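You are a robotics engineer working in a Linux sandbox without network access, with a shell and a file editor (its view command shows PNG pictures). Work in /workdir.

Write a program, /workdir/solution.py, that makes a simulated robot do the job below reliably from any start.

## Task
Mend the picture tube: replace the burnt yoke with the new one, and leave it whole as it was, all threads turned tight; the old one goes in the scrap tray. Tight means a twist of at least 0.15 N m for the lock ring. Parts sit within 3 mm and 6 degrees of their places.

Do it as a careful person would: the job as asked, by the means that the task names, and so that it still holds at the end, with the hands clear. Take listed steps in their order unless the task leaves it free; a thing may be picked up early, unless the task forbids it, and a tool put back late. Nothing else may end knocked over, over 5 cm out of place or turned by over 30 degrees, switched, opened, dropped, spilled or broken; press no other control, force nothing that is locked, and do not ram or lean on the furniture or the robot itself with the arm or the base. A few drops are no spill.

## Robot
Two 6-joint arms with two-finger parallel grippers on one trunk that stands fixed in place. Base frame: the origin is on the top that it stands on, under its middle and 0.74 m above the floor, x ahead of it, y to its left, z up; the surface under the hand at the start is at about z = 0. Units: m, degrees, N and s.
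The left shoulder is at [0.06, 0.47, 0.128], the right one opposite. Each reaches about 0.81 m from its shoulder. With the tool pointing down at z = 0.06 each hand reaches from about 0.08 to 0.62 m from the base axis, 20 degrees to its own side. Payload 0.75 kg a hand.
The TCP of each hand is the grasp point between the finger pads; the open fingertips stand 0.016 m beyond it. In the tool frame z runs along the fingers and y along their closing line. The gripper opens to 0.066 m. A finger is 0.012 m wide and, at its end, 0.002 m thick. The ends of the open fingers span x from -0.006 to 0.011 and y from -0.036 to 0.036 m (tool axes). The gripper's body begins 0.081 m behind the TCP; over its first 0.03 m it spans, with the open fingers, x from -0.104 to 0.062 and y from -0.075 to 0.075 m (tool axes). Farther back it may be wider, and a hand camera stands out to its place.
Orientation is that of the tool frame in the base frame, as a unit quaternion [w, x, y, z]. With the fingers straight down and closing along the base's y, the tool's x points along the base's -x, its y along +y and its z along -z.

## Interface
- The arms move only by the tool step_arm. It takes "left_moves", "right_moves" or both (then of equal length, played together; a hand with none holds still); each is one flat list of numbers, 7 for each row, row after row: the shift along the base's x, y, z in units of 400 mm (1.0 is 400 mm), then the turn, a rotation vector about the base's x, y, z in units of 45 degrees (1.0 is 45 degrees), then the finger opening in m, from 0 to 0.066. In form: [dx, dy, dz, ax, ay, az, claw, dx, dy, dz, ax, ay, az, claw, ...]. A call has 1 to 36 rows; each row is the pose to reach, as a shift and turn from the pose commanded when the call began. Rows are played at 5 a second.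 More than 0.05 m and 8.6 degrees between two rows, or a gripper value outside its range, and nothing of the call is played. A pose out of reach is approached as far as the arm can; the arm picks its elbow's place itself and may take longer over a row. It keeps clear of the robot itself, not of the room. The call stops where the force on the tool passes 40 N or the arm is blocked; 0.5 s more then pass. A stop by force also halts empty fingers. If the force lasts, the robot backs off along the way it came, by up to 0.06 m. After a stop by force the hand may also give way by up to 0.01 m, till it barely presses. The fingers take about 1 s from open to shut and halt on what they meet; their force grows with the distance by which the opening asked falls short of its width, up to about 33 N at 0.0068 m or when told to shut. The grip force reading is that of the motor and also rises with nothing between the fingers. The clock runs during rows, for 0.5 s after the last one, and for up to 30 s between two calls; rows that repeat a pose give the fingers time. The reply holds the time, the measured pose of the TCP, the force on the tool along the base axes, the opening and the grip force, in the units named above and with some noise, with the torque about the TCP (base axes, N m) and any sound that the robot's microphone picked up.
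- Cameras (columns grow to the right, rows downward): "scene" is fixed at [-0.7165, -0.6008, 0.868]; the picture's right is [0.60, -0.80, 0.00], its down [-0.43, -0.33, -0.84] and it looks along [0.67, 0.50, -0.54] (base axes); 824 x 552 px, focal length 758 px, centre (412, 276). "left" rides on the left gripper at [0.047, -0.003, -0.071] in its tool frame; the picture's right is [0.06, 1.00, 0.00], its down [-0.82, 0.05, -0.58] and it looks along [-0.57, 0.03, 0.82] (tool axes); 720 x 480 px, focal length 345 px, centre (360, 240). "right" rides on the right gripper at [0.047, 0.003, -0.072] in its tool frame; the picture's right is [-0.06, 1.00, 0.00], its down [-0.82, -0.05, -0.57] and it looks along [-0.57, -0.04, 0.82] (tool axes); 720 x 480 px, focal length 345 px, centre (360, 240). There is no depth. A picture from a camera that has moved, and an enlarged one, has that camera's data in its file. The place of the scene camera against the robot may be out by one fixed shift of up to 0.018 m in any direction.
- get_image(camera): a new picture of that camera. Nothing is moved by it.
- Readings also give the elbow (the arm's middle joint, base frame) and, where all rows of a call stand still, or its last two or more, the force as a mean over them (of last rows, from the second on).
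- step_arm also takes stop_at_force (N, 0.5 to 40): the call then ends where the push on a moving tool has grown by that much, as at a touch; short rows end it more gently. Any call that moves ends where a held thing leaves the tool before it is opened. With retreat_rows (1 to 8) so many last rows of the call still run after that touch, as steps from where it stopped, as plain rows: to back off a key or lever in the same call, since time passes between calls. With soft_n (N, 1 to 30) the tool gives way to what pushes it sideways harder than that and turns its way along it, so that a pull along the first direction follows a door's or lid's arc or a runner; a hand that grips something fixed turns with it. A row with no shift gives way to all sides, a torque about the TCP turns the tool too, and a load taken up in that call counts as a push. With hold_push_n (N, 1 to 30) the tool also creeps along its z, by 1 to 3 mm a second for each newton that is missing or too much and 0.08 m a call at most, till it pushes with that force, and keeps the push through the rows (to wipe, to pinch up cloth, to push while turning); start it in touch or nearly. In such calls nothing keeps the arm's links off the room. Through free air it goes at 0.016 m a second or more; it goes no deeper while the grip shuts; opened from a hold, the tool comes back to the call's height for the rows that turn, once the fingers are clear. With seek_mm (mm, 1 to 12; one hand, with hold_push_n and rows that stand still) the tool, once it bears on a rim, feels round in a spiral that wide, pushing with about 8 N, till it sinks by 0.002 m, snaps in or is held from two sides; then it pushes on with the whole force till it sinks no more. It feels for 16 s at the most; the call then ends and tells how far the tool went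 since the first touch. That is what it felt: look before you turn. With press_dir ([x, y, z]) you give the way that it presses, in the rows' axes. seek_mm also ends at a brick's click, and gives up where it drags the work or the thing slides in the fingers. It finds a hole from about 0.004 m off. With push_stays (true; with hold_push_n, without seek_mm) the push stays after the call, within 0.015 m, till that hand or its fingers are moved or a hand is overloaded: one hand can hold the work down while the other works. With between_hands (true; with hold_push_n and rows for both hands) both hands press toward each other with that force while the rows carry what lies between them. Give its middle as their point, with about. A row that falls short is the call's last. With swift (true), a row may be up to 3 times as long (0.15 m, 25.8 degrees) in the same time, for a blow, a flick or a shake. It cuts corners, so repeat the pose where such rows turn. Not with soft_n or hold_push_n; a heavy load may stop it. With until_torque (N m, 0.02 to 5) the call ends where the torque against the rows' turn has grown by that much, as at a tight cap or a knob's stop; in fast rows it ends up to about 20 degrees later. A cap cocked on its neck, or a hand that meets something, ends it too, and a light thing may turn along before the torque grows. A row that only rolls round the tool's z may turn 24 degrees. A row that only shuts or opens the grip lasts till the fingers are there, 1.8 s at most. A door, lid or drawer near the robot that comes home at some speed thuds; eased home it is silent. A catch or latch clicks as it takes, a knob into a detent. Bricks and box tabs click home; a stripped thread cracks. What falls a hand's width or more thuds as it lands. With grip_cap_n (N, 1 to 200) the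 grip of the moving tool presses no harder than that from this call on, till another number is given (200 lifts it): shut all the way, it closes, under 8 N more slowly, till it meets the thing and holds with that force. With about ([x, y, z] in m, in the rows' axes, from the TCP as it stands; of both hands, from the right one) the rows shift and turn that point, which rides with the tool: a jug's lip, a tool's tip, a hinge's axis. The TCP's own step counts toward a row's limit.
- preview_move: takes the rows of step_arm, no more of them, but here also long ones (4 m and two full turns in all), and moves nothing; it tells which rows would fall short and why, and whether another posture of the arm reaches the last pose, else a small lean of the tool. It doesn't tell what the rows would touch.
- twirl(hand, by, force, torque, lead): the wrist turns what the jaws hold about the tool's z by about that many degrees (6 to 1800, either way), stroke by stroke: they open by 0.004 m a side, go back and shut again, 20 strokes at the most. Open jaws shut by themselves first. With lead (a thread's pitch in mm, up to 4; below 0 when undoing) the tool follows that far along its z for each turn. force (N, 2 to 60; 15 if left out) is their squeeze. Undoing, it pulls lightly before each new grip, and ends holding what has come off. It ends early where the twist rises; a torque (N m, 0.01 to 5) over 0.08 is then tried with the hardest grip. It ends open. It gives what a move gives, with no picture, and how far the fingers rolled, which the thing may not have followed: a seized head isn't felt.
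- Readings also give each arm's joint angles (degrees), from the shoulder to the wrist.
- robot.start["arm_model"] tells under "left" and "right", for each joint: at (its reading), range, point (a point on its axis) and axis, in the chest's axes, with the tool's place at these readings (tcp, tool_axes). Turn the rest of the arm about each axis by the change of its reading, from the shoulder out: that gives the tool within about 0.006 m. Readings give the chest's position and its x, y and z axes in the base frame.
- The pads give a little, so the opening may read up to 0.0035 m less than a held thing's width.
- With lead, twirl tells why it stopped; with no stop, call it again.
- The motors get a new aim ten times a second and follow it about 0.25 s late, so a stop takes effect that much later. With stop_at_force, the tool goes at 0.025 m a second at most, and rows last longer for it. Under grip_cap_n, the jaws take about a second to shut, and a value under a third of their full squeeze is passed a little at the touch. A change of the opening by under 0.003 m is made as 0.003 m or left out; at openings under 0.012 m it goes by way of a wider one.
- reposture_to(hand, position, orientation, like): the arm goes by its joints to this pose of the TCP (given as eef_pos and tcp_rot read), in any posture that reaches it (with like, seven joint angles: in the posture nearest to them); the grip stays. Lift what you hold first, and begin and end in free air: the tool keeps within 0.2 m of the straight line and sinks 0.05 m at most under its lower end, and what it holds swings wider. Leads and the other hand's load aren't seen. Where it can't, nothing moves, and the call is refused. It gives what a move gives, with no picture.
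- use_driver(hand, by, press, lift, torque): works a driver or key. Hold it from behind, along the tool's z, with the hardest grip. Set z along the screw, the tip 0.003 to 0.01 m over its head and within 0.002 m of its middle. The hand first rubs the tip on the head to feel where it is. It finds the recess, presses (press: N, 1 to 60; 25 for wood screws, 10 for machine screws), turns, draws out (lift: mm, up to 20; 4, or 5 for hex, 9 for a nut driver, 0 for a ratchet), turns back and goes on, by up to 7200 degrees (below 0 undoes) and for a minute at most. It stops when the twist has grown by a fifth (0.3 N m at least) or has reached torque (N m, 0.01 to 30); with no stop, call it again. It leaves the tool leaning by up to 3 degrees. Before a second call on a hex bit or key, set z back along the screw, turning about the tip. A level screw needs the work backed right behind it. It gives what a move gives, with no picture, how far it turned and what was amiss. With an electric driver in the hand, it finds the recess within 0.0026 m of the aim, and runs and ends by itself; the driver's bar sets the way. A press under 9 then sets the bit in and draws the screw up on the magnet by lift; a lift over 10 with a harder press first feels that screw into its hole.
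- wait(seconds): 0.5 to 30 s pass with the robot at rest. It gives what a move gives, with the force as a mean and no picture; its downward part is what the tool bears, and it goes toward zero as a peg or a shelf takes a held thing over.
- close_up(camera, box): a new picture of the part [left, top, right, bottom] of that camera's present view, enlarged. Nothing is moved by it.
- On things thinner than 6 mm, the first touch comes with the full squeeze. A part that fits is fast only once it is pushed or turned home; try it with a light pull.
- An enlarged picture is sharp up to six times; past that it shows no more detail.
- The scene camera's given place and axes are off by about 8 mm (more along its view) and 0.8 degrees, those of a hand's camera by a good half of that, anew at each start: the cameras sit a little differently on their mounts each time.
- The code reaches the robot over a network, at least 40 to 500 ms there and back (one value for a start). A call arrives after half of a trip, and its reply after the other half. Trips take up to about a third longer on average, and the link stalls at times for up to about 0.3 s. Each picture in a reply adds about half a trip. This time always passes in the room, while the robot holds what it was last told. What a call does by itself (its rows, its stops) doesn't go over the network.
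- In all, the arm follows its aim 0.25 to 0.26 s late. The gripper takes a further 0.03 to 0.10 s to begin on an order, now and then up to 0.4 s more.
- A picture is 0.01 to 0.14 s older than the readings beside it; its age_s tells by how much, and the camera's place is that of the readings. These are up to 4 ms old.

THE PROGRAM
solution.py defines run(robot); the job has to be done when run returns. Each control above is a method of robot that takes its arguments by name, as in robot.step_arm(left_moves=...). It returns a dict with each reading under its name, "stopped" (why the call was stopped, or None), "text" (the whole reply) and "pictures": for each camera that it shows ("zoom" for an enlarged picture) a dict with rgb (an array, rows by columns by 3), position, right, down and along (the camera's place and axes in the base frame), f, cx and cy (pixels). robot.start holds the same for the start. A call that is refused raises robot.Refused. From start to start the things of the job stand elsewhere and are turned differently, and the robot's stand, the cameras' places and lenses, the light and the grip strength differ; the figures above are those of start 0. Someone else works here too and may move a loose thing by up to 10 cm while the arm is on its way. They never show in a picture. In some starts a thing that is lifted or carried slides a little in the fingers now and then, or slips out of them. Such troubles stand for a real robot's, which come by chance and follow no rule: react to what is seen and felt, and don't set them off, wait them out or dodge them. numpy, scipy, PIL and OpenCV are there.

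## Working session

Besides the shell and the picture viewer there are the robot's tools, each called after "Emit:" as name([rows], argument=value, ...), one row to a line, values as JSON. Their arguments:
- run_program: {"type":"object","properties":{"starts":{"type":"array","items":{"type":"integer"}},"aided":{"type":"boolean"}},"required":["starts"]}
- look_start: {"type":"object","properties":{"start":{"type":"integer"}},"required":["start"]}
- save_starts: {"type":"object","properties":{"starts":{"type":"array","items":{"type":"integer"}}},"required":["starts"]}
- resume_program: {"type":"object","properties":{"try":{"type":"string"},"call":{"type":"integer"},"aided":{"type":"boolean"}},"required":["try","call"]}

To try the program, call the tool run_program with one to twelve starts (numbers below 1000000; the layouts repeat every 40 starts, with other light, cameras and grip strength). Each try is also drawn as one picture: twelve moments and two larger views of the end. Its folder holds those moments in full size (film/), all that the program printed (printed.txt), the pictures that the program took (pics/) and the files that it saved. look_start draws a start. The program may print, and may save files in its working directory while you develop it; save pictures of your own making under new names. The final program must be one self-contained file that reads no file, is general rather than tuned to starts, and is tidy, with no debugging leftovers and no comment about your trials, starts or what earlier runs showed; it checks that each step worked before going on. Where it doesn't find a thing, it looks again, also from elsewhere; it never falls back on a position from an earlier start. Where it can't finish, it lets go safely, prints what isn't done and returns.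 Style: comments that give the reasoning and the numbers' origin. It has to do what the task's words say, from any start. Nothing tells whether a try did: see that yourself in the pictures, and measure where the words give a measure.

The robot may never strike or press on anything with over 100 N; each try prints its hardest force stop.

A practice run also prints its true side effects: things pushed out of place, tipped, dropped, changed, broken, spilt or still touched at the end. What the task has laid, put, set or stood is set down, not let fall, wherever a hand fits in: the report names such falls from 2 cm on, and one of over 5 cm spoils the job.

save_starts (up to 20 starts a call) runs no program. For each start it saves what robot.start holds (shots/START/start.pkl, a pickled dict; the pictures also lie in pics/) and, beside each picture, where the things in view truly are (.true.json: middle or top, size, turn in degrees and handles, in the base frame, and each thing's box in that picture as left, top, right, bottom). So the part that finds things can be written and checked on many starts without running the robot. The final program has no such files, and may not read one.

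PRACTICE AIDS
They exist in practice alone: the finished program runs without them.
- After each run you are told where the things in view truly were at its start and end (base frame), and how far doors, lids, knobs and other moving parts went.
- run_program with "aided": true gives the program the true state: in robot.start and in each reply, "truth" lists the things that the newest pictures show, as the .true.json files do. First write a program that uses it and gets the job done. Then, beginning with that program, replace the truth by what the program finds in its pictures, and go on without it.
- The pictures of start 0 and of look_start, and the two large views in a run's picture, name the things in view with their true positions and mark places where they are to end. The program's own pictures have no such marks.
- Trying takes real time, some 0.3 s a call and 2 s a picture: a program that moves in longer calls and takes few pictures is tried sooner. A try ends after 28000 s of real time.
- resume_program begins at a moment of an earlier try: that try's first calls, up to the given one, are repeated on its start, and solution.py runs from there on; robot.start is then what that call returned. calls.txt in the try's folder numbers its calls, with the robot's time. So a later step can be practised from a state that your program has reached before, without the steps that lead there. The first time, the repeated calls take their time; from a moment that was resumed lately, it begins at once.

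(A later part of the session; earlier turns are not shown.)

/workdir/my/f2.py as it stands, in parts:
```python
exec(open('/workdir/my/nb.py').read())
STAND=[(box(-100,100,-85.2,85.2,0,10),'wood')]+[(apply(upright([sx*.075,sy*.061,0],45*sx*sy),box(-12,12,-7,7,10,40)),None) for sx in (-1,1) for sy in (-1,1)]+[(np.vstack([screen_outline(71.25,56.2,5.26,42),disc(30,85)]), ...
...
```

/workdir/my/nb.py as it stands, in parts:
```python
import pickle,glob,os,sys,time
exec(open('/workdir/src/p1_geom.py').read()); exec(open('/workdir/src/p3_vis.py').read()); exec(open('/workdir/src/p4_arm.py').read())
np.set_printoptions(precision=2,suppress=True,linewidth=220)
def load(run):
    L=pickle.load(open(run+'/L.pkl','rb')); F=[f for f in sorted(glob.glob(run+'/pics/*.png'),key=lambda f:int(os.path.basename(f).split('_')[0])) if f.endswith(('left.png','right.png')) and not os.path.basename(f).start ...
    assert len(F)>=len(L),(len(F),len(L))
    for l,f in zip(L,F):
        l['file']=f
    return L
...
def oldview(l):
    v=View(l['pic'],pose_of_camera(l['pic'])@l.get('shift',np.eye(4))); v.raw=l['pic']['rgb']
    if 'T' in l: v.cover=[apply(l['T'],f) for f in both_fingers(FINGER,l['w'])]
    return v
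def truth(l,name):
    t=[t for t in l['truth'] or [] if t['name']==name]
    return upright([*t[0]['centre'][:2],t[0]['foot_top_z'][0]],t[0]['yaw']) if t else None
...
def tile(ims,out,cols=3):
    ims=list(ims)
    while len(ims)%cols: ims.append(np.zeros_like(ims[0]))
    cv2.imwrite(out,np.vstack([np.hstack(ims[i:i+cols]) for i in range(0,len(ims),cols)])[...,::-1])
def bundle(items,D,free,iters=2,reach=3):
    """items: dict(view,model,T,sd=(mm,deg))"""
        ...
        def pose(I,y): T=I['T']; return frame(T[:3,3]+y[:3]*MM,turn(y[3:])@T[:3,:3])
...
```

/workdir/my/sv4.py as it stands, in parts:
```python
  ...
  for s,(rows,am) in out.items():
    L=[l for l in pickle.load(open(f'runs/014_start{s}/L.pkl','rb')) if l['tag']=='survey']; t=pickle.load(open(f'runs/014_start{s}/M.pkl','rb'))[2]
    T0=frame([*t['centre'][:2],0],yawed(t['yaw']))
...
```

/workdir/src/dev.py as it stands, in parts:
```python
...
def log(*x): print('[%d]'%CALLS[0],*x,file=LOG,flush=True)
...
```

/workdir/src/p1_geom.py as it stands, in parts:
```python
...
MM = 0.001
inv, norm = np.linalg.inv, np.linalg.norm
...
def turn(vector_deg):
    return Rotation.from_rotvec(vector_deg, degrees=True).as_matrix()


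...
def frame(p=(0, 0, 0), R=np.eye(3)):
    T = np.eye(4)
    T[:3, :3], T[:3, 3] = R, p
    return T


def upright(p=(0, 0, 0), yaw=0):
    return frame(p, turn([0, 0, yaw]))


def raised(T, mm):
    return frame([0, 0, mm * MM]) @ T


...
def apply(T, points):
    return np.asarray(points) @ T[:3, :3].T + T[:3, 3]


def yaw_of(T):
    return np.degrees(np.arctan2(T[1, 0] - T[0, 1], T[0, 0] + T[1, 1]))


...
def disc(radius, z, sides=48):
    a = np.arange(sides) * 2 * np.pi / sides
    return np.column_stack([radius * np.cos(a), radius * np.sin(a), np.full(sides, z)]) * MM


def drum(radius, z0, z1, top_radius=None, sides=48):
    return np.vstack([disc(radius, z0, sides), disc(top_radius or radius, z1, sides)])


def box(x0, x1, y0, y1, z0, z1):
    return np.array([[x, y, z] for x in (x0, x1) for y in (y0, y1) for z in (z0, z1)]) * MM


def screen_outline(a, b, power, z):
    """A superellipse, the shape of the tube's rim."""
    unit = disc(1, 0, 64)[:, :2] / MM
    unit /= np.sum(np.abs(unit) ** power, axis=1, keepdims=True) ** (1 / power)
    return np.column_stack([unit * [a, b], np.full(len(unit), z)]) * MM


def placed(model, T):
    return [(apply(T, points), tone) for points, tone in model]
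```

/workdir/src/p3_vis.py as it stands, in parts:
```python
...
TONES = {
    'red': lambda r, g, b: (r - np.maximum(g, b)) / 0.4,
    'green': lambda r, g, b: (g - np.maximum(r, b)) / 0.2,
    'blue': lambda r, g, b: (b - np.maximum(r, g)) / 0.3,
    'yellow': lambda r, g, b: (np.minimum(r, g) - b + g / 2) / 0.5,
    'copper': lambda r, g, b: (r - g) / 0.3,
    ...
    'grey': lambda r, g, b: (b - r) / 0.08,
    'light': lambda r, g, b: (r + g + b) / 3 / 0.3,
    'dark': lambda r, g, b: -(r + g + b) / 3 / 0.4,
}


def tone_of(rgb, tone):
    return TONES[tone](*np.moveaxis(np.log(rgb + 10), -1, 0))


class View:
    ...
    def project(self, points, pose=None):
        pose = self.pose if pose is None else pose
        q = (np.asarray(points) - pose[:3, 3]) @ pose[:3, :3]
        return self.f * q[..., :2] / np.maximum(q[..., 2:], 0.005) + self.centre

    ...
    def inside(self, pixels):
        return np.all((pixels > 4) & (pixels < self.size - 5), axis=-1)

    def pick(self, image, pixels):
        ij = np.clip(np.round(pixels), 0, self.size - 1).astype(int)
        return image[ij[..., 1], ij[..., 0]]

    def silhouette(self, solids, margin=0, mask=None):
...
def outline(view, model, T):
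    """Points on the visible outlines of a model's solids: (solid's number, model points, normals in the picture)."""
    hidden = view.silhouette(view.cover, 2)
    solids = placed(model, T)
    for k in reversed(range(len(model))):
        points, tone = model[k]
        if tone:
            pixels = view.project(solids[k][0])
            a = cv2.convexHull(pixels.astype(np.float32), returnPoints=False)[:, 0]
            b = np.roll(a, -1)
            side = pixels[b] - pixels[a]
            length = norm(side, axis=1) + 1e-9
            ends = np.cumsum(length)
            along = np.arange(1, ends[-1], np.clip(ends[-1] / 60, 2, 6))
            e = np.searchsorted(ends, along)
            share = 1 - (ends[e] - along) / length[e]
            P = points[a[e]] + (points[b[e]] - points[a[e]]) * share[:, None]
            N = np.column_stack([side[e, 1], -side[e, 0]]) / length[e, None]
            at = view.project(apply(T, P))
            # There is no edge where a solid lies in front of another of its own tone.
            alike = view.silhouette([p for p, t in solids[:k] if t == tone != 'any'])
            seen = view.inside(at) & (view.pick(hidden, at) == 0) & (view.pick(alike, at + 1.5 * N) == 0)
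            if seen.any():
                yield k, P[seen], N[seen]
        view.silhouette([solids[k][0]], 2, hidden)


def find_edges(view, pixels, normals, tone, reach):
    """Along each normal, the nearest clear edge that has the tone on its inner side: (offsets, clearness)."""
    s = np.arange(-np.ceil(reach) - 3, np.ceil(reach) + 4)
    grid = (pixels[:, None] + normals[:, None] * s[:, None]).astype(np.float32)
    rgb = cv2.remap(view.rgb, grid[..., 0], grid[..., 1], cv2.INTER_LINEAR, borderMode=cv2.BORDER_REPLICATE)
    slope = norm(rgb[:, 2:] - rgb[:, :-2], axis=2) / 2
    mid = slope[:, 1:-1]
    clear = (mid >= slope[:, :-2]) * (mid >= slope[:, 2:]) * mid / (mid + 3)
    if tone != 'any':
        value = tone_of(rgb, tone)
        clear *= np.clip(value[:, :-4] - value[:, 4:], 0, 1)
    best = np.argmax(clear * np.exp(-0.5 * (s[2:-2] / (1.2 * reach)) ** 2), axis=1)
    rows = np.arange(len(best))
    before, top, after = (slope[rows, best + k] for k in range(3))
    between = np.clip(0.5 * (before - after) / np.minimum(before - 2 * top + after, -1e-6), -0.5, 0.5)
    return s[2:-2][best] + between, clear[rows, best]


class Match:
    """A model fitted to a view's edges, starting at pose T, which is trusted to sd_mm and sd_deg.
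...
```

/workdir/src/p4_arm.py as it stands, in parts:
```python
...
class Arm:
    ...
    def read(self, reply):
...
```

View /workdir/my/a.png

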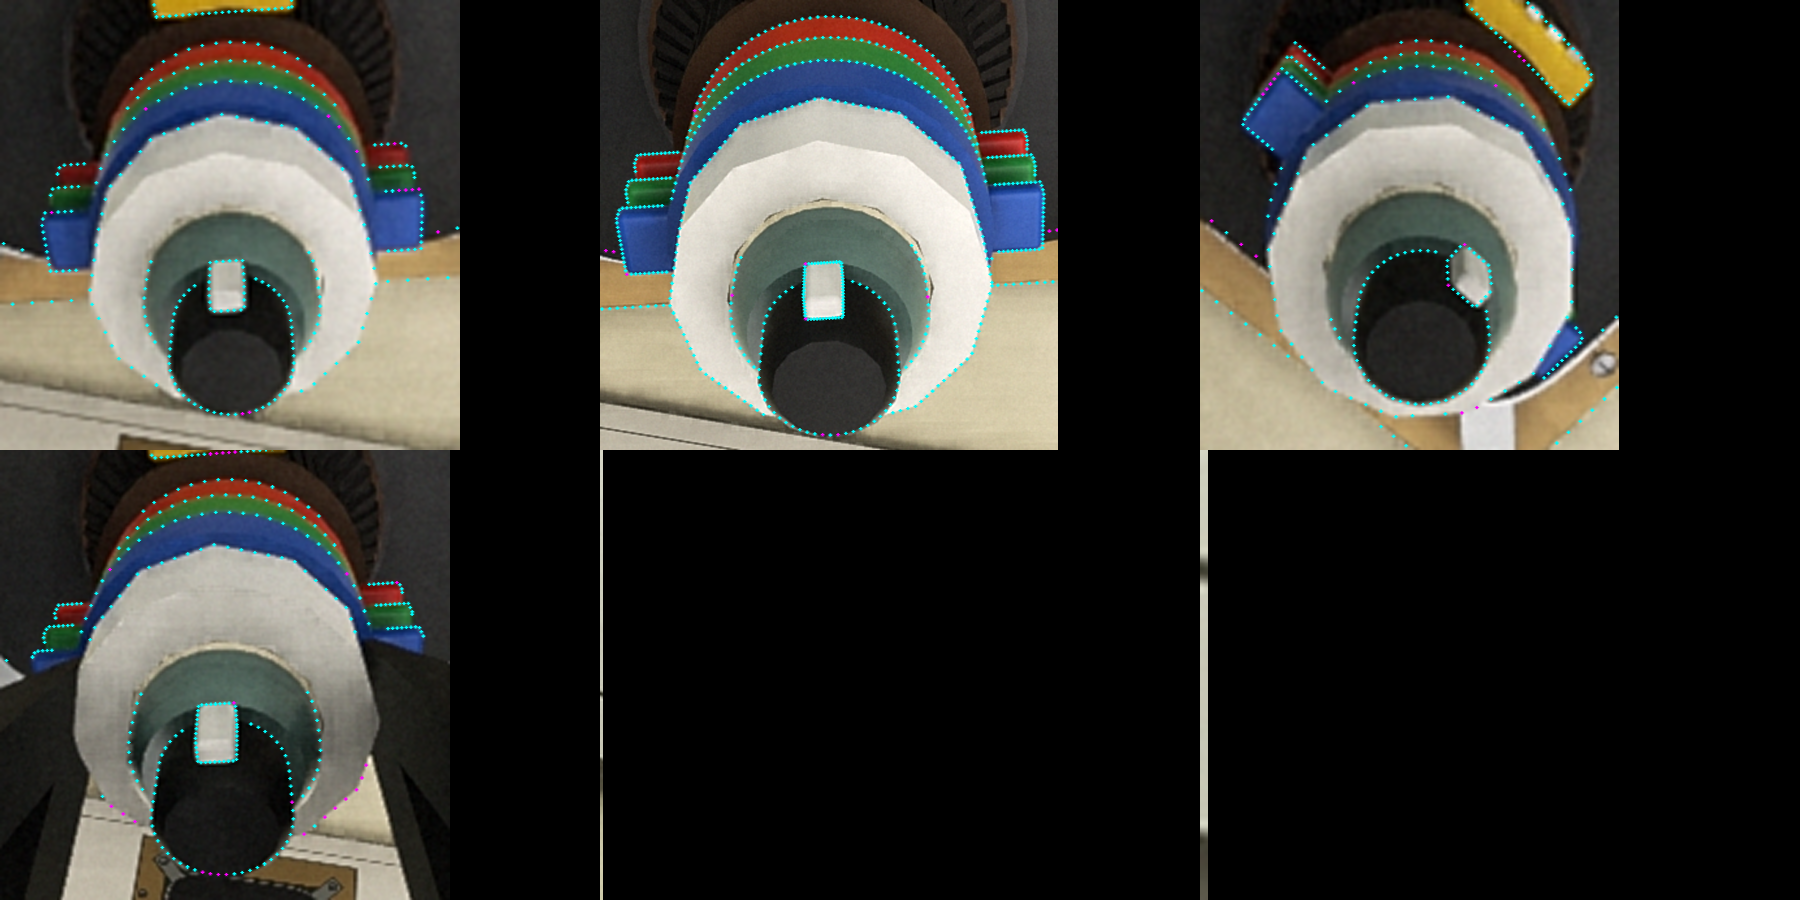

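```bash
cd /workdir && cat > src/p2_parts.py <<'E'

# ---------------------------------------------------------------- the things

# A model is a list of convex solids from the bottom up, each with the tone that sets it off from what is
# behind it (None: it only hides things). Sizes are in mm, measured in pictures. Every part has its foot
# at z = 0 and sits on the tube unturned, the tabs along x and the yellow terminals toward -y.

class Part:
    def __init__(self, name, model, seat, symmetry, cues, grip=None, marks=()):
        self.name, self.model, self.symmetry = name, model, symmetry
        self.seat = seat      # height of its foot on the tube
        self.cues = cues      # (tone, circle on the part, circle beside it), each circle as (radius, height)
        self.marks = marks    # the solids that tell how it is turned
        self.grip = grip      # (height of the fingertips, width there, headings of the hand; None: any)
        points = np.vstack([p for p, _ in model]) / MM
        self.height, self.radius = points[:, 2].max(), norm(points[:, :2], axis=1).max()


def magnet_ring(colour, seat):
    model = [(box(17, 24.8, -3.6, 3.6, 2.4, 5.5), colour), (box(-24.8, -17, -3.6, 3.6, 2.4, 5.5), colour),
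             (drum(18.9, 0, 8), colour)]
    return Part(colour + ' ring', model, seat, 180, [(colour, (15, 8), (29, 4))], (3.5, 37, (0, 180)), marks=(0, 1))


TERMINAL = (box(-9.8, 9.8, -25.2, -20.4, 20, 35), 'yellow')
COLLAR_GRIP = (39.5, 30, None)
BURNT_YOKE = Part('burnt yoke', [(drum(28, 0, 5), 'dark'), TERMINAL, (drum(21.5, 35.2, 38), 'dark'), (disc(15, 44), None)],
                  85, 360, [('dark', (17, 38), (42, 10))], COLLAR_GRIP)
NEW_YOKE = Part('new yoke', [(drum(27.6, 5, 33, 16), 'copper'), TERMINAL, (drum(21.5, 35.2, 38), 'light'),
                             (disc(15, 44), 'bright'), (disc(10.85, 44), 'black')],
                85, 360, [('black', (6, 44), (15, 44)), ('copper', (24, 8), (38, 0))], COLLAR_GRIP, marks=(1,))
RINGS = [magnet_ring('red', 129), magnet_ring('green', 137), magnet_ring('blue', 145)]
LOCK_RING = Part('lock ring', [(drum(17.5, 0, 12, sides=12), 'white grey')], 153, 30,
                 [('grey', (14, 12), (27, 6))], (4.5, 33.5, range(15, 360, 30)))
BOARD = Part('neck board', [(drum(13, 0, 11), None), (box(-23, 23, -23, 23, 11.4, 13), 'green'),
                            (box(-5.8, 5.8, -21.9, -16.3, 13, 16.2), 'yellow'), (box(-13, 13, -11, 15, 23.9, 24), 'light')],
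             174, 360, [('green', (20, 13), (37, 13)), ('green', (20, 13), (6, 24))], (15, 27, (90, 270)), marks=(2,))
TRAY = Part('scrap tray', [(box(-60, 60, -55, 55, 0, 30), 'red')], None, 180, [('red', (45, 15), (95, 15))])
TRAY_FLOOR = 4

STAND = ([(box(-100, 100, -85.2, 85.2, 0, 10), 'wood')]
         + [(apply(upright([75 * x * MM, 61 * y * MM, 0], 45 * x * y), box(-12, 12, -7, 7, 10, 40)), None)
            for x in (-1, 1) for y in (-1, 1)]
         + [(np.vstack([screen_outline(71.25, 56.2, 5.26, 42), disc(30, 85)]), 'dark')])
NECK_TOP = 184


def neck_above(z):
    """The glass from this height up, with the pin base and its key."""
    return [(np.vstack([drum(10.4, z, 169.6), disc(8, 174)]), None),
            (np.vstack([drum(6.85, 174, 181.7), disc(4.5, NECK_TOP)]), 'black'),
            (box(-1.8, 1.8, -8.5, -6, 174, 180.6), 'white')]


def tube_model(parts):
    model = STAND + [solid for part in parts for solid in placed(part.model, raised(np.eye(4), part.seat))]
    return model if BOARD in parts else model + neck_above(max([85] + [p.seat + p.height for p in parts]))

E
python3 - <<'E'
s=open('/workdir/src/p3_vis.py').read()
s=s.replace("""    'light': lambda r, g, b: (r + g + b) / 3 / 0.3,
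    'dark': lambda r, g, b: -(r + g + b) / 3 / 0.4,
""","""    'white': lambda r, g, b: np.minimum(np.minimum(r, g), b) / 0.25,
    'bright': lambda r, g, b: (r + g + b) / 3 / 0.1,
    'light': lambda r, g, b: (r + g + b) / 3 / 0.3,
    'dark': lambda r, g, b: -(r + g + b) / 3 / 0.4,
    'black': lambda r, g, b: -(r + g + b) / 3 / 0.6,
""")
s=s.replace('''def tone_of(rgb, tone):
    return TONES[tone](*np.moveaxis(np.log(rgb + 10), -1, 0))
''','''def contrast(inner, outer, tones):
    """From 0 to 1, how much more the inner colours than the outer ones are of (any one of) these tones."""
    inner, outer = (np.moveaxis(np.log(rgb + 10), -1, 0) for rgb in (inner, outer))
    return np.clip(np.max([TONES[tone](*inner) - TONES[tone](*outer) for tone in tones.split()], axis=0), 0, 1)
''')
s=s.replace('''    if tone != 'any':
        value = tone_of(rgb, tone)
        clear *= np.clip(value[:, :-4] - value[:, 4:], 0, 1)
''','''    clear *= contrast(rgb[:, :-4], rgb[:, 4:], tone)
''').replace("if t == tone != 'any']","if t == tone]")
s+='''
def level(T):
    return upright(T[:3, 3], yaw_of(T))


def narrowing(view, T, mm):
    """Reaches for a Match that may begin this far off."""
    first = max(4, mm * MM * view.f / norm(T[:3, 3] - view.pose[:3, 3]))
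    return np.geomspace(first, 2.5, int(np.log(first / 2.5) / 0.45) + 2)


def convincing(match, part):
    marks = list(part.marks)
    return (match.share > 0.6 and match.hits.sum() > 20
            and (not marks or match.hits[marks].sum() >= max(5, 0.55 * match.tried[marks].sum())))


def match_standing(view, part, T, mm=6):
    """Fit a part that stands upright near pose T; if it is not turned as T says, try every turn."""
    def fit(T):
        return Match(view, part.model, T, (mm, mm, 2), (0.7, 0.7, 10), narrowing(view, T, mm))

    match = fit(T)
    if not (convincing(match, part) and match.share > 0.8):
        # Steps of 20 degrees move a tab or terminal by no more than the search reaches.
        match = max((fit(T @ upright(yaw=yaw)) for yaw in np.arange(0, part.symmetry, min(20, part.symmetry / 3))),
                    key=lambda match: (convincing(match, part), match.hits.sum() * match.share))
    return match if convincing(match, part) else None


def likely_places(view, part, z, around, radius):
    """Where a part may stand with its foot at height z, by its colours alone: the best few places."""
    steps = np.arange(-radius, radius, max(3, part.radius / 8) * MM)
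    grid = np.stack(np.meshgrid(around[0] + steps, around[1] + steps, z), axis=-1)[:, :, 0]
    hidden = view.silhouette(view.cover, 2)
    score = 0
    for tone, inner, outer in part.cues:
        a, b = (view.project(grid[:, :, None] + disc(*circle, 12)) for circle in (inner, outer))
        seen = view.inside(a) & view.inside(b) & (view.pick(hidden, a) == 0) & (view.pick(hidden, b) == 0)
        hits = contrast(view.pick(view.rgb, a), view.pick(view.rgb, b), tone) * seen
        score = score + hits.sum(axis=-1) / np.maximum(seen.sum(axis=-1), 9) / len(part.cues)
    score = cv2.GaussianBlur(score, (0, 0), 1)
    places = []
    while len(places) < 4 and score.max() > 0.4:
        places.append(grid[np.unravel_index(score.argmax(), score.shape)])
        score[norm(grid - places[-1], axis=-1) < part.radius * MM] = 0
    return places


def search(view, part, around, radius, z=0.0):
    """Matches of a part that stands upright within a radius of a place, the best first."""
    matches = [match_standing(view, part, frame(p)) for p in likely_places(view, part, z, around, radius)]
    return sorted(filter(None, matches), key=lambda match: -match.share)

'''
open('/workdir/src/p3_vis.py','w').write(s)
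s=open('/workdir/my/nb.py').read()
s=s.replace("exec(open('/workdir/src/p3_vis.py').read());","exec(open('/workdir/src/p2_parts.py').read()); exec(open('/workdir/src/p3_vis.py').read());")
open('/workdir/my/nb.py','w').write(s)
E
cat > my/f3.py <<'E'
exec(open('/workdir/my/nb.py').read())
ims=[]
for s in (1,2,3,4,15,22):
    L=[l for l in pickle.load(open(f'runs/014_start{s}/L.pkl','rb')) if l['tag']=='survey']
    for i in (0,8,9,13):
        l=L[i]; v=oldview(l); t0=time.time(); out=[]
        for part,z in ((BOARD,.174),(NEW_YOKE,0),(TRAY,0)):
            P=likely_places(v,part,z,v.pose[:3,3],.45); M=search(v,part,v.pose[:3,3],.45,z); T=truth(l,part.name)
            out.append('%s %d %s'%(part.name[:5],len(P),[(np.round(m.pose[:2,3]*1e3).tolist(),round(yaw_of(m.pose)),round(float(m.share),2)) for m in M]))
        print(s,i,*out,'%.1fs'%(time.time()-t0))
        if i==8:
            lg=np.log(v.rgb+10); c1=lg[...,0]-lg[...,2]; c2=lg[...,1]-(lg[...,0]+lg[...,2])/2
            ims.append(np.hstack([v.raw,np.repeat(np.clip(c1*500+50,0,255)[...,None],3,2).astype(np.uint8)])[::2,::2])
tile(ims,'my/a.png',2)
E
python3 my/f3.py
```

```text
1 0 neck  3 [([173.0, -105.0], -90, 0.89)] new y 4 [([49.0, -132.0], 117, 0.91)] scrap 1 [] 5.6s
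1 8 neck  4 [([169.0, -106.0], -89, 0.87)] new y 4 [([44.0, -131.0], 141, 0.91)] scrap 0 [] 5.4s
1 9 neck  4 [([170.0, -105.0], -92, 0.68)] new y 4 [] scrap 0 [] 5.3s
1 13 neck  4 [([143.0, -98.0], -96, 0.66)] new y 4 [([17.0, -116.0], 106, 0.85)] scrap 2 [([88.0, 229.0], -4, 0.71)] 5.7s
2 0 neck  4 [([169.0, -99.0], -90, 0.88)] new y 4 [] scrap 1 [([87.0, 226.0], 0, 0.73)] 5.9s
2 8 neck  4 [([167.0, -94.0], -86, 0.7)] new y 4 [] scrap 0 [] 5.6s
2 9 neck  4 [([168.0, -100.0], -87, 0.62)] new y 4 [([200.0, -239.0], 164, 0.93)] scrap 0 [] 5.2s
2 13 neck  2 [] new y 4 [] scrap 1 [] 4.9s
3 0 neck  4 [([156.0, -110.0], -90, 0.82)] new y 4 [] scrap 1 [([53.0, 210.0], 1, 0.7)] 5.5s
3 8 neck  4 [] new y 4 [([132.0, -214.0], -61, 0.92)] scrap 0 [] 5.3s
3 9 neck  4 [] new y 4 [] scrap 0 [] 5.2s
3 13 neck  3 [([188.0, -79.0], -90, 0.61)] new y 4 [] scrap 1 [] 5.5s
4 0 neck  3 [([184.0, -114.0], -87, 0.81)] new y 4 [] scrap 1 [([104.0, 173.0], 4, 0.72)] 5.0s
4 8 neck  4 [] new y 4 [([147.0, -295.0], 118, 0.74)] scrap 0 [] 5.5s
4 9 neck  4 [] new y 4 [] scrap 1 [] 6.2s
4 13 neck  2 [] new y 4 [] scrap 1 [([79.0, 212.0], 0, 0.68)] 5.2s
15 0 neck  2 [([127.0, 8.0], 94, 0.68)] new y 4 [([226.0, 252.0], -45, 0.82)] scrap 0 [] 5.2s
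15 8 neck  3 [] new y 4 [] scrap 1 [] 5.3s
15 9 neck  4 [] new y 4 [] scrap 1 [] 5.7s
15 13 neck  3 [([133.0, 20.0], 93, 0.85)] new y 4 [] scrap 1 [([214.0, -271.0], 91, 0.7)] 5.7s
22 0 neck  3 [([116.0, -3.0], 95, 0.65)] new y 4 [] scrap 0 [] 5.6s
22 8 neck  2 [] new y 4 [] scrap 1 [] 5.0s
22 9 neck  4 [] new y 4 [] scrap 1 [([199.0, -317.0], 4, 0.8)] 5.7s
22 13 neck  3 [([136.0, -0.0], 89, 0.93)] new y 4 [] scrap 1 [([216.0, -339.0], -2, 0.68)] 5.8s
```

View /workdir/my/a.png

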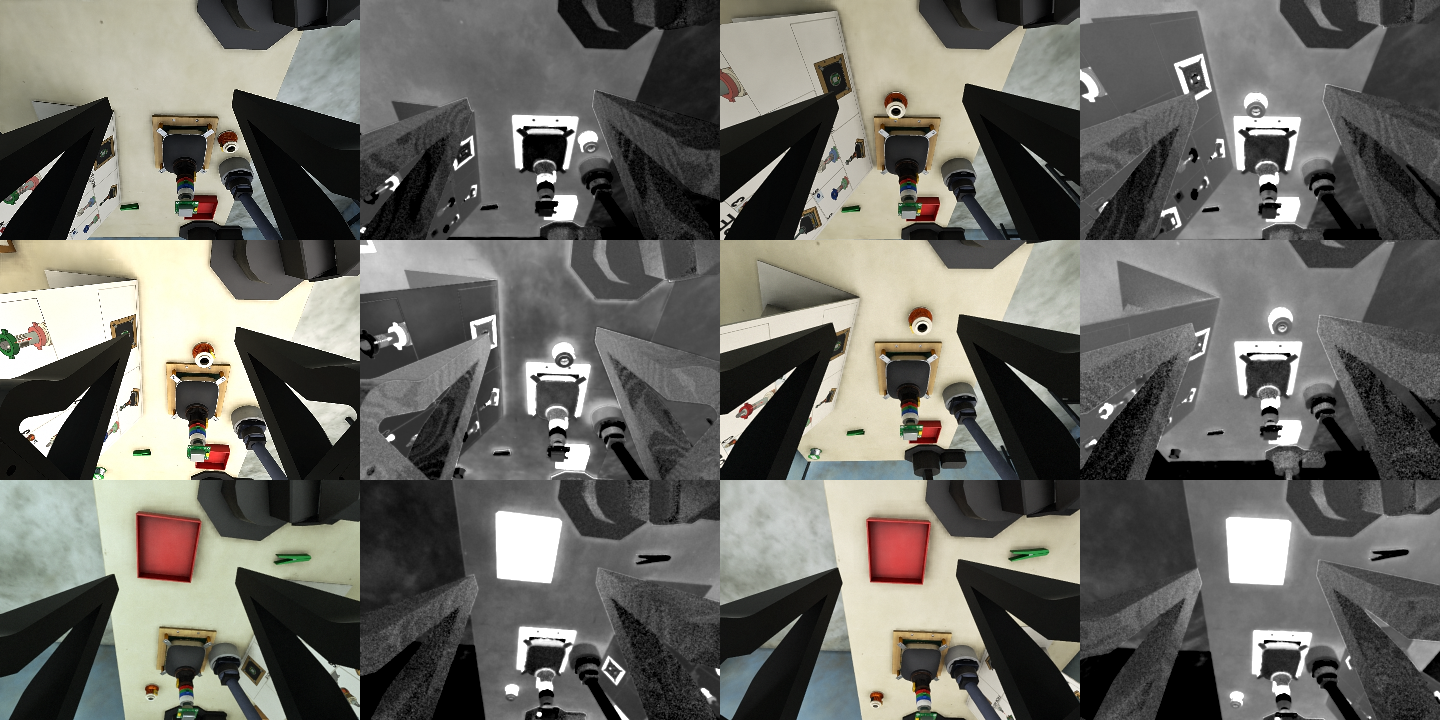

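```bash
cd /workdir && cat >> src/p3_vis.py <<'E'

def bare_table(view, samples):
    """Mask of the pixels that show bare table: smooth stretches of its colour that hold one of the sample points."""
    logs = np.log(cv2.GaussianBlur(view.rgb, (0, 0), 1.2) + 10)
    slope = norm(np.concatenate(np.gradient(logs, axis=(0, 1)), axis=2), axis=2)
    # Shadows fade by under 2 % a pixel; outlines, print and the table's edge are steeper.
    smooth = (slope < 0.035) & (view.silhouette(view.cover, 2) == 0) & (view.rgb.min(axis=2) > 50)
    pixels = view.project(samples)
    pixels = pixels[view.inside(pixels) & view.pick(smooth, pixels)]
    if len(pixels) < 5:
        return np.zeros_like(smooth)
    warmth = logs[..., :2].mean(axis=2) - logs[..., 2]
    smooth &= np.abs(warmth - np.median(view.pick(warmth, pixels))) < 0.075
    _, labels = cv2.connectedComponents(cv2.erode(smooth.astype(np.uint8), np.ones((3, 3))), connectivity=4)
    counts = np.bincount(view.pick(labels, pixels), minlength=labels.max() + 1)
    counts[0] = 0
    return cv2.dilate((counts >= 3)[labels].astype(np.uint8), np.ones((5, 5))) > 0

E
cat > my/f4.py <<'E'
exec(open('/workdir/my/nb.py').read())
ims=[]; SV=pickle.load(open('my/sv1.pkl','rb')); items=[]
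def tray(d): return [(box(-d['a'],d['a'],-d['b'],d['b'],0,d['h']),'red')]
D=dict(a=62,b=57,h=30)
for s in (1,2,3,4,15,22):
    L=[l for l in pickle.load(open(f'runs/014_start{s}/L.pkl','rb')) if l['tag']=='survey']; t=pickle.load(open(f'runs/014_start{s}/M.pkl','rb'))[2]; T0=upright([*t['centre'][:2],0],t['yaw'])
    for i,l in enumerate(L):
        v=oldview(l); X=SV[s][0][i]['X']; v.pose=X@v.pose; v.cover=[apply(X,c) for c in v.cover]
        if i in (3,5,8,9):
            S=apply(T0,np.vstack([screen_outline(100+k,85+k,8,0) for k in (12,24)]))
            m=bare_table(v,S); im=v.raw.copy(); im[m]=im[m]*[.6,1,.6]; ims.append(cv2.resize(im,(480,320),interpolation=cv2.INTER_AREA))
        if (s in(15,22) and i in (8,9)) or (s<5 and i in(13,17)):
            c=[.21,-.33,0] if s>10 else [.09,.23,0]
            m=Match(v,tray(D),upright(c,0),(8,8,1),(.5,.5,2),(12,8,5,3)); m2=Match(v,tray(D),upright(c,90),(8,8,1),(.5,.5,2),(12,8,5,3)); print(s,i,m.share,m2.share,m.hits)
            if m.hits[0]>20: items.append(dict(view=v,model=tray,T=m.pose,sd=((3,3,1),(.3,.3,1))))
bundle(items,D,list(D),2)
tile(ims,'my/a.png',4)
E
python3 my/f4.py
```

```text
1 13 0.4659090909090909 0.7560975609756098 [41]
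1 17 0.5897435897435898 0.775 [23]
2 13 0.6285714285714286 0.9264705882352942 [44]
2 17 0.5714285714285714 0.7307692307692307 [28]
3 13 0.40860215053763443 0.810126582278481 [38]
3 17 0.7017543859649122 0.9310344827586207 [40]
4 13 0.3974358974358974 0.8452380952380952 [31]
4 17 0.6976744186046512 0.75 [30]
15 8 0.4050632911392405 0.7125 [32]
15 9 0.6833333333333333 0.847457627118644 [41]
22 8 0.44155844155844154 0.7088607594936709 [34]
22 9 0.7241379310344828 0.9473684210526315 [42]
med 0.18 a=59.60(0.16), b=58.95(0.23), h=29.53(0.48)
```

View /workdir/my/a.png

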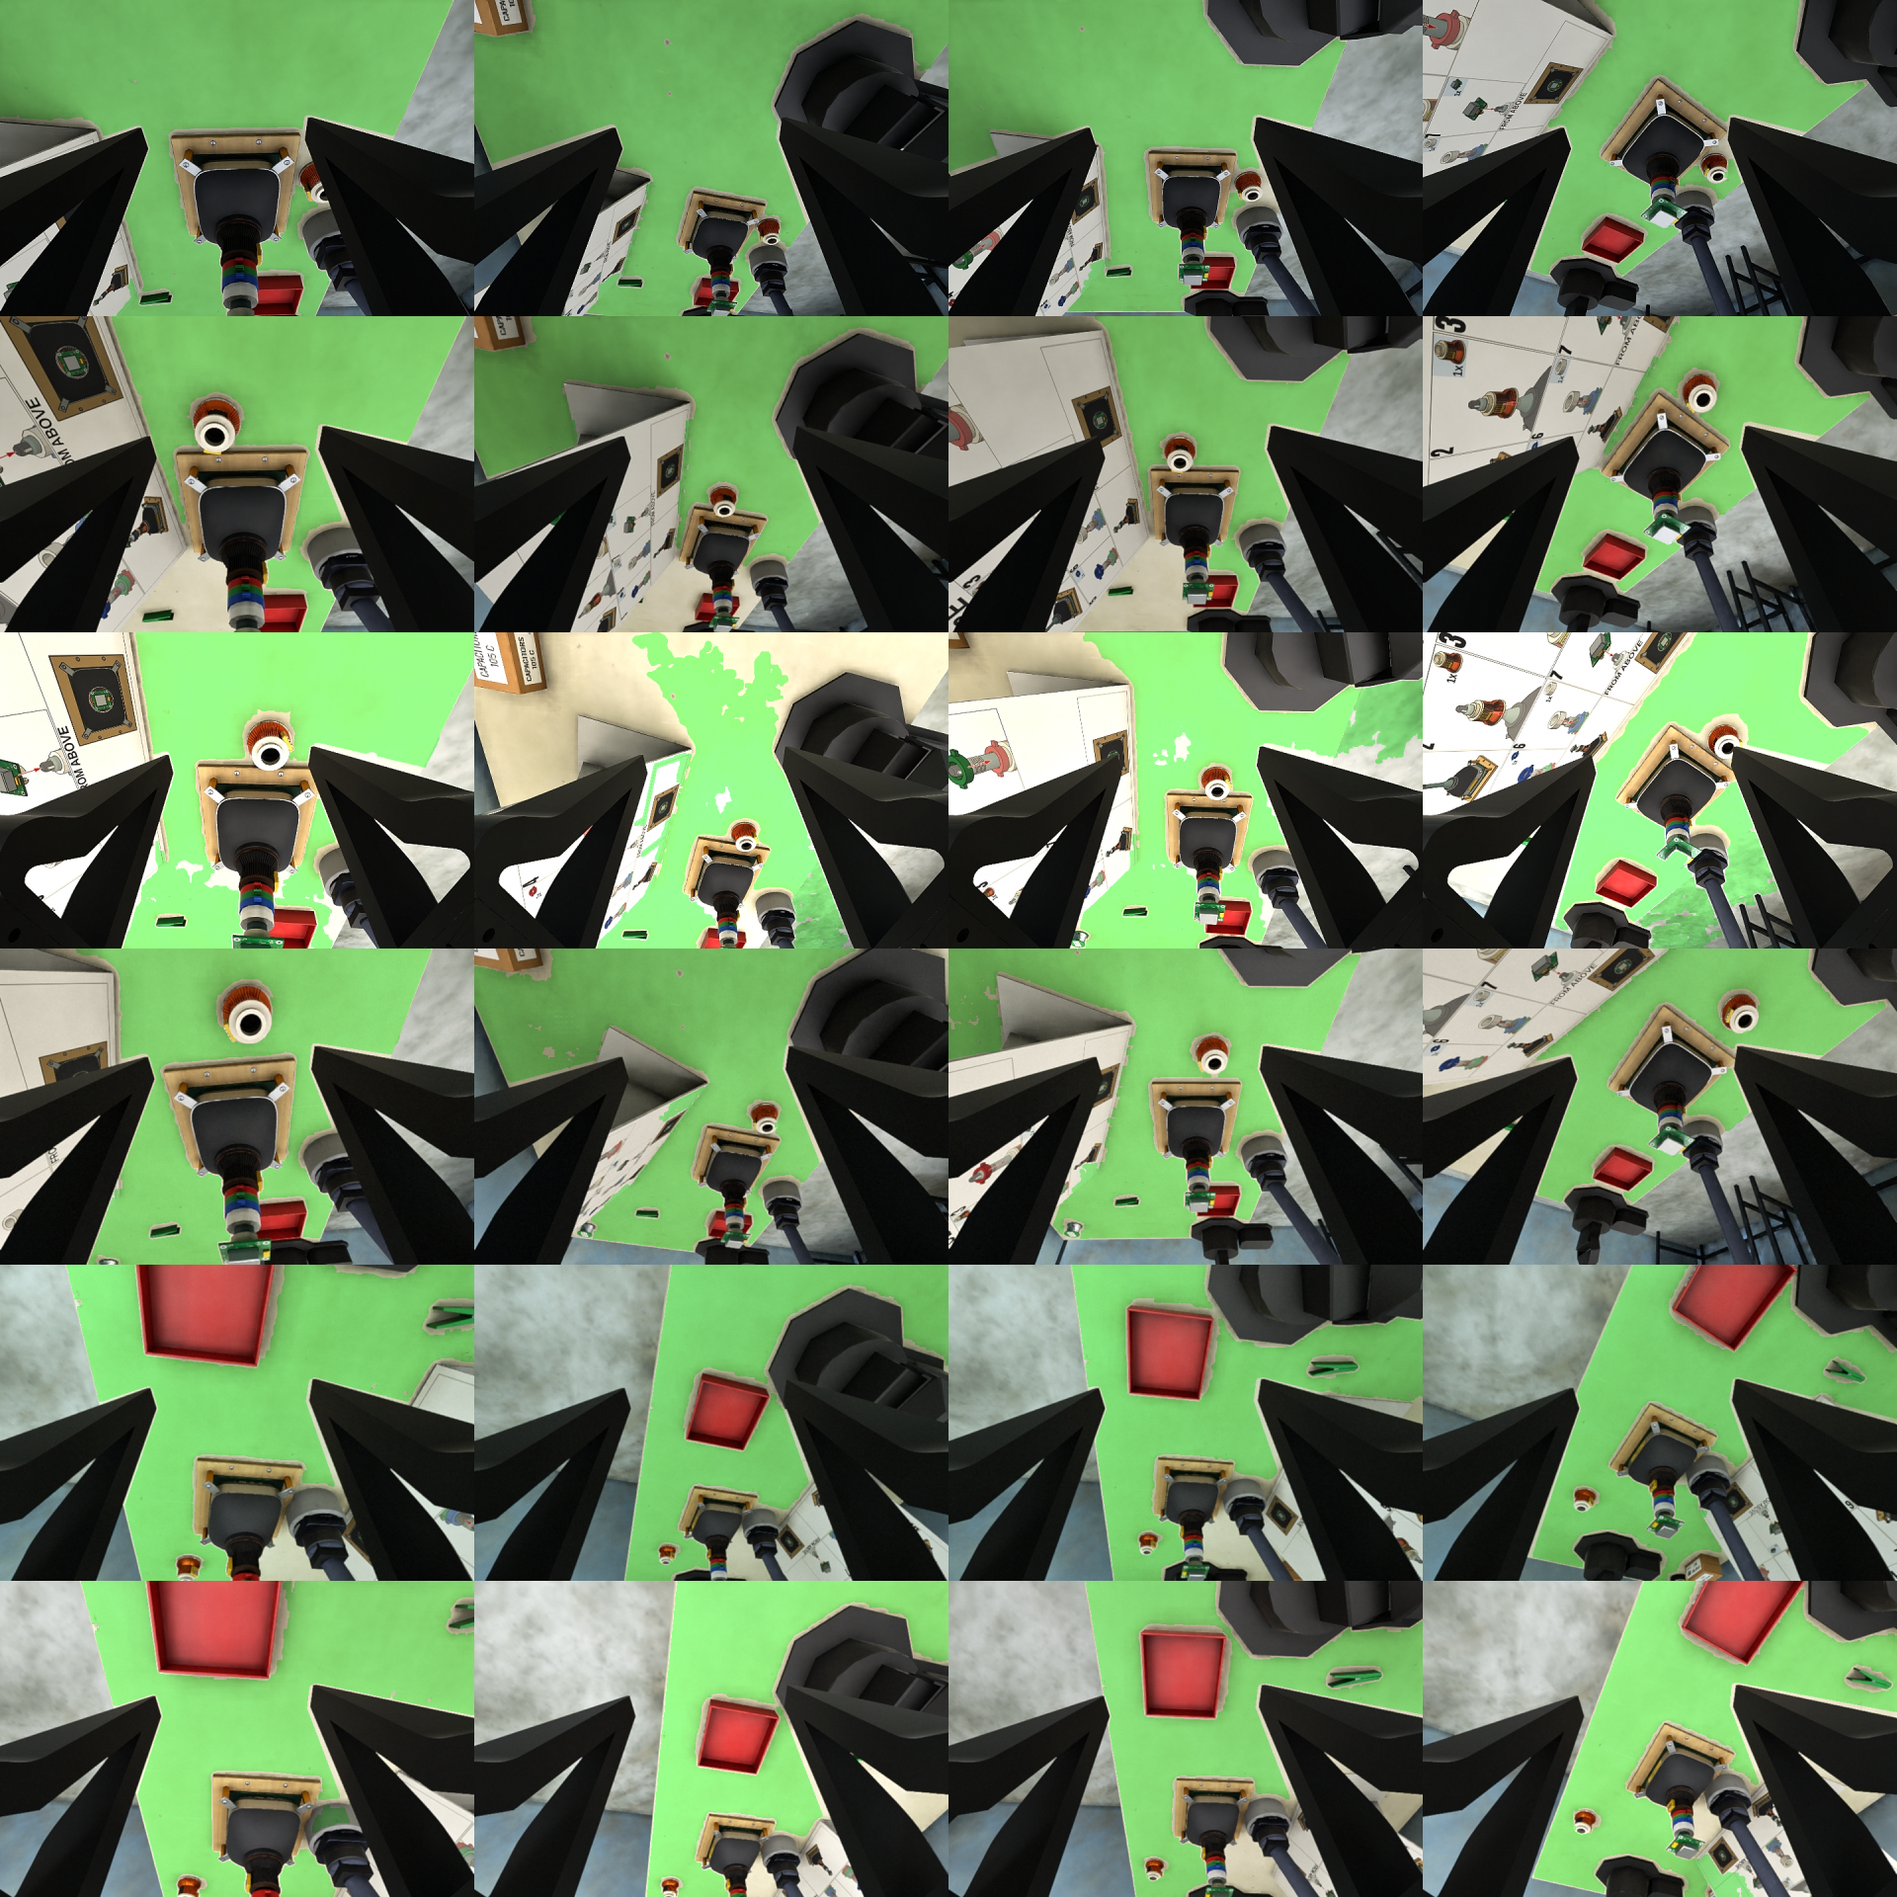

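```bash
cd /workdir && python3 - <<'E'
s=open('/workdir/src/p3_vis.py').read()
a=s.index("    warmth = logs[..., :2]"); b=s.index("    return cv2.dilate((counts")
s=s[:a]+'''
    def stretches(mask):
        _, labels = cv2.connectedComponents(cv2.erode(mask.astype(np.uint8), np.ones((3, 3))), connectivity=4)
        counts = np.bincount(view.pick(labels, pixels), minlength=labels.max() + 1)
        return (counts >= 3)[labels] & (labels > 0)

    # The table is warmer in colour than the floor and the leaflet, but not where the picture is burnt out.
    warmth = logs[..., :2].mean(axis=2) - logs[..., 2]
    glare = np.clip((view.rgb.max(axis=2) - 235) / 15, 0, 1)
    plain = stretches(smooth) & (glare == 0)
    if plain.sum() > 500:
        off = warmth - np.percentile(warmth[plain], 65)
        smooth &= (off < 0.08) & (off > -0.075 - 0.2 * glare)
    return cv2.dilate(stretches(smooth).astype(np.uint8), np.ones((5, 5))) > 0

'''
open('/workdir/src/p3_vis.py','w').write(s)
E
sed -i 's/if m.hits\[0\]>20: items.append(dict(view=v,model=tray,T=m.pose/if m2.hits[0]>20: items.append(dict(view=v,model=tray,T=m2.pose/; s/; print(s,i,m.share,m2.share,m.hits)//; s/if i in (3,5,8,9):/if i in (3,5,8,9) and s in (3,22) or i in (14,16) and s in (1,2,3,4):/' my/f4.py; python3 my/f4.py
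```

```text
med 0.17 a=64.26(0.12), b=57.63(0.10), h=30.11(0.41)
```

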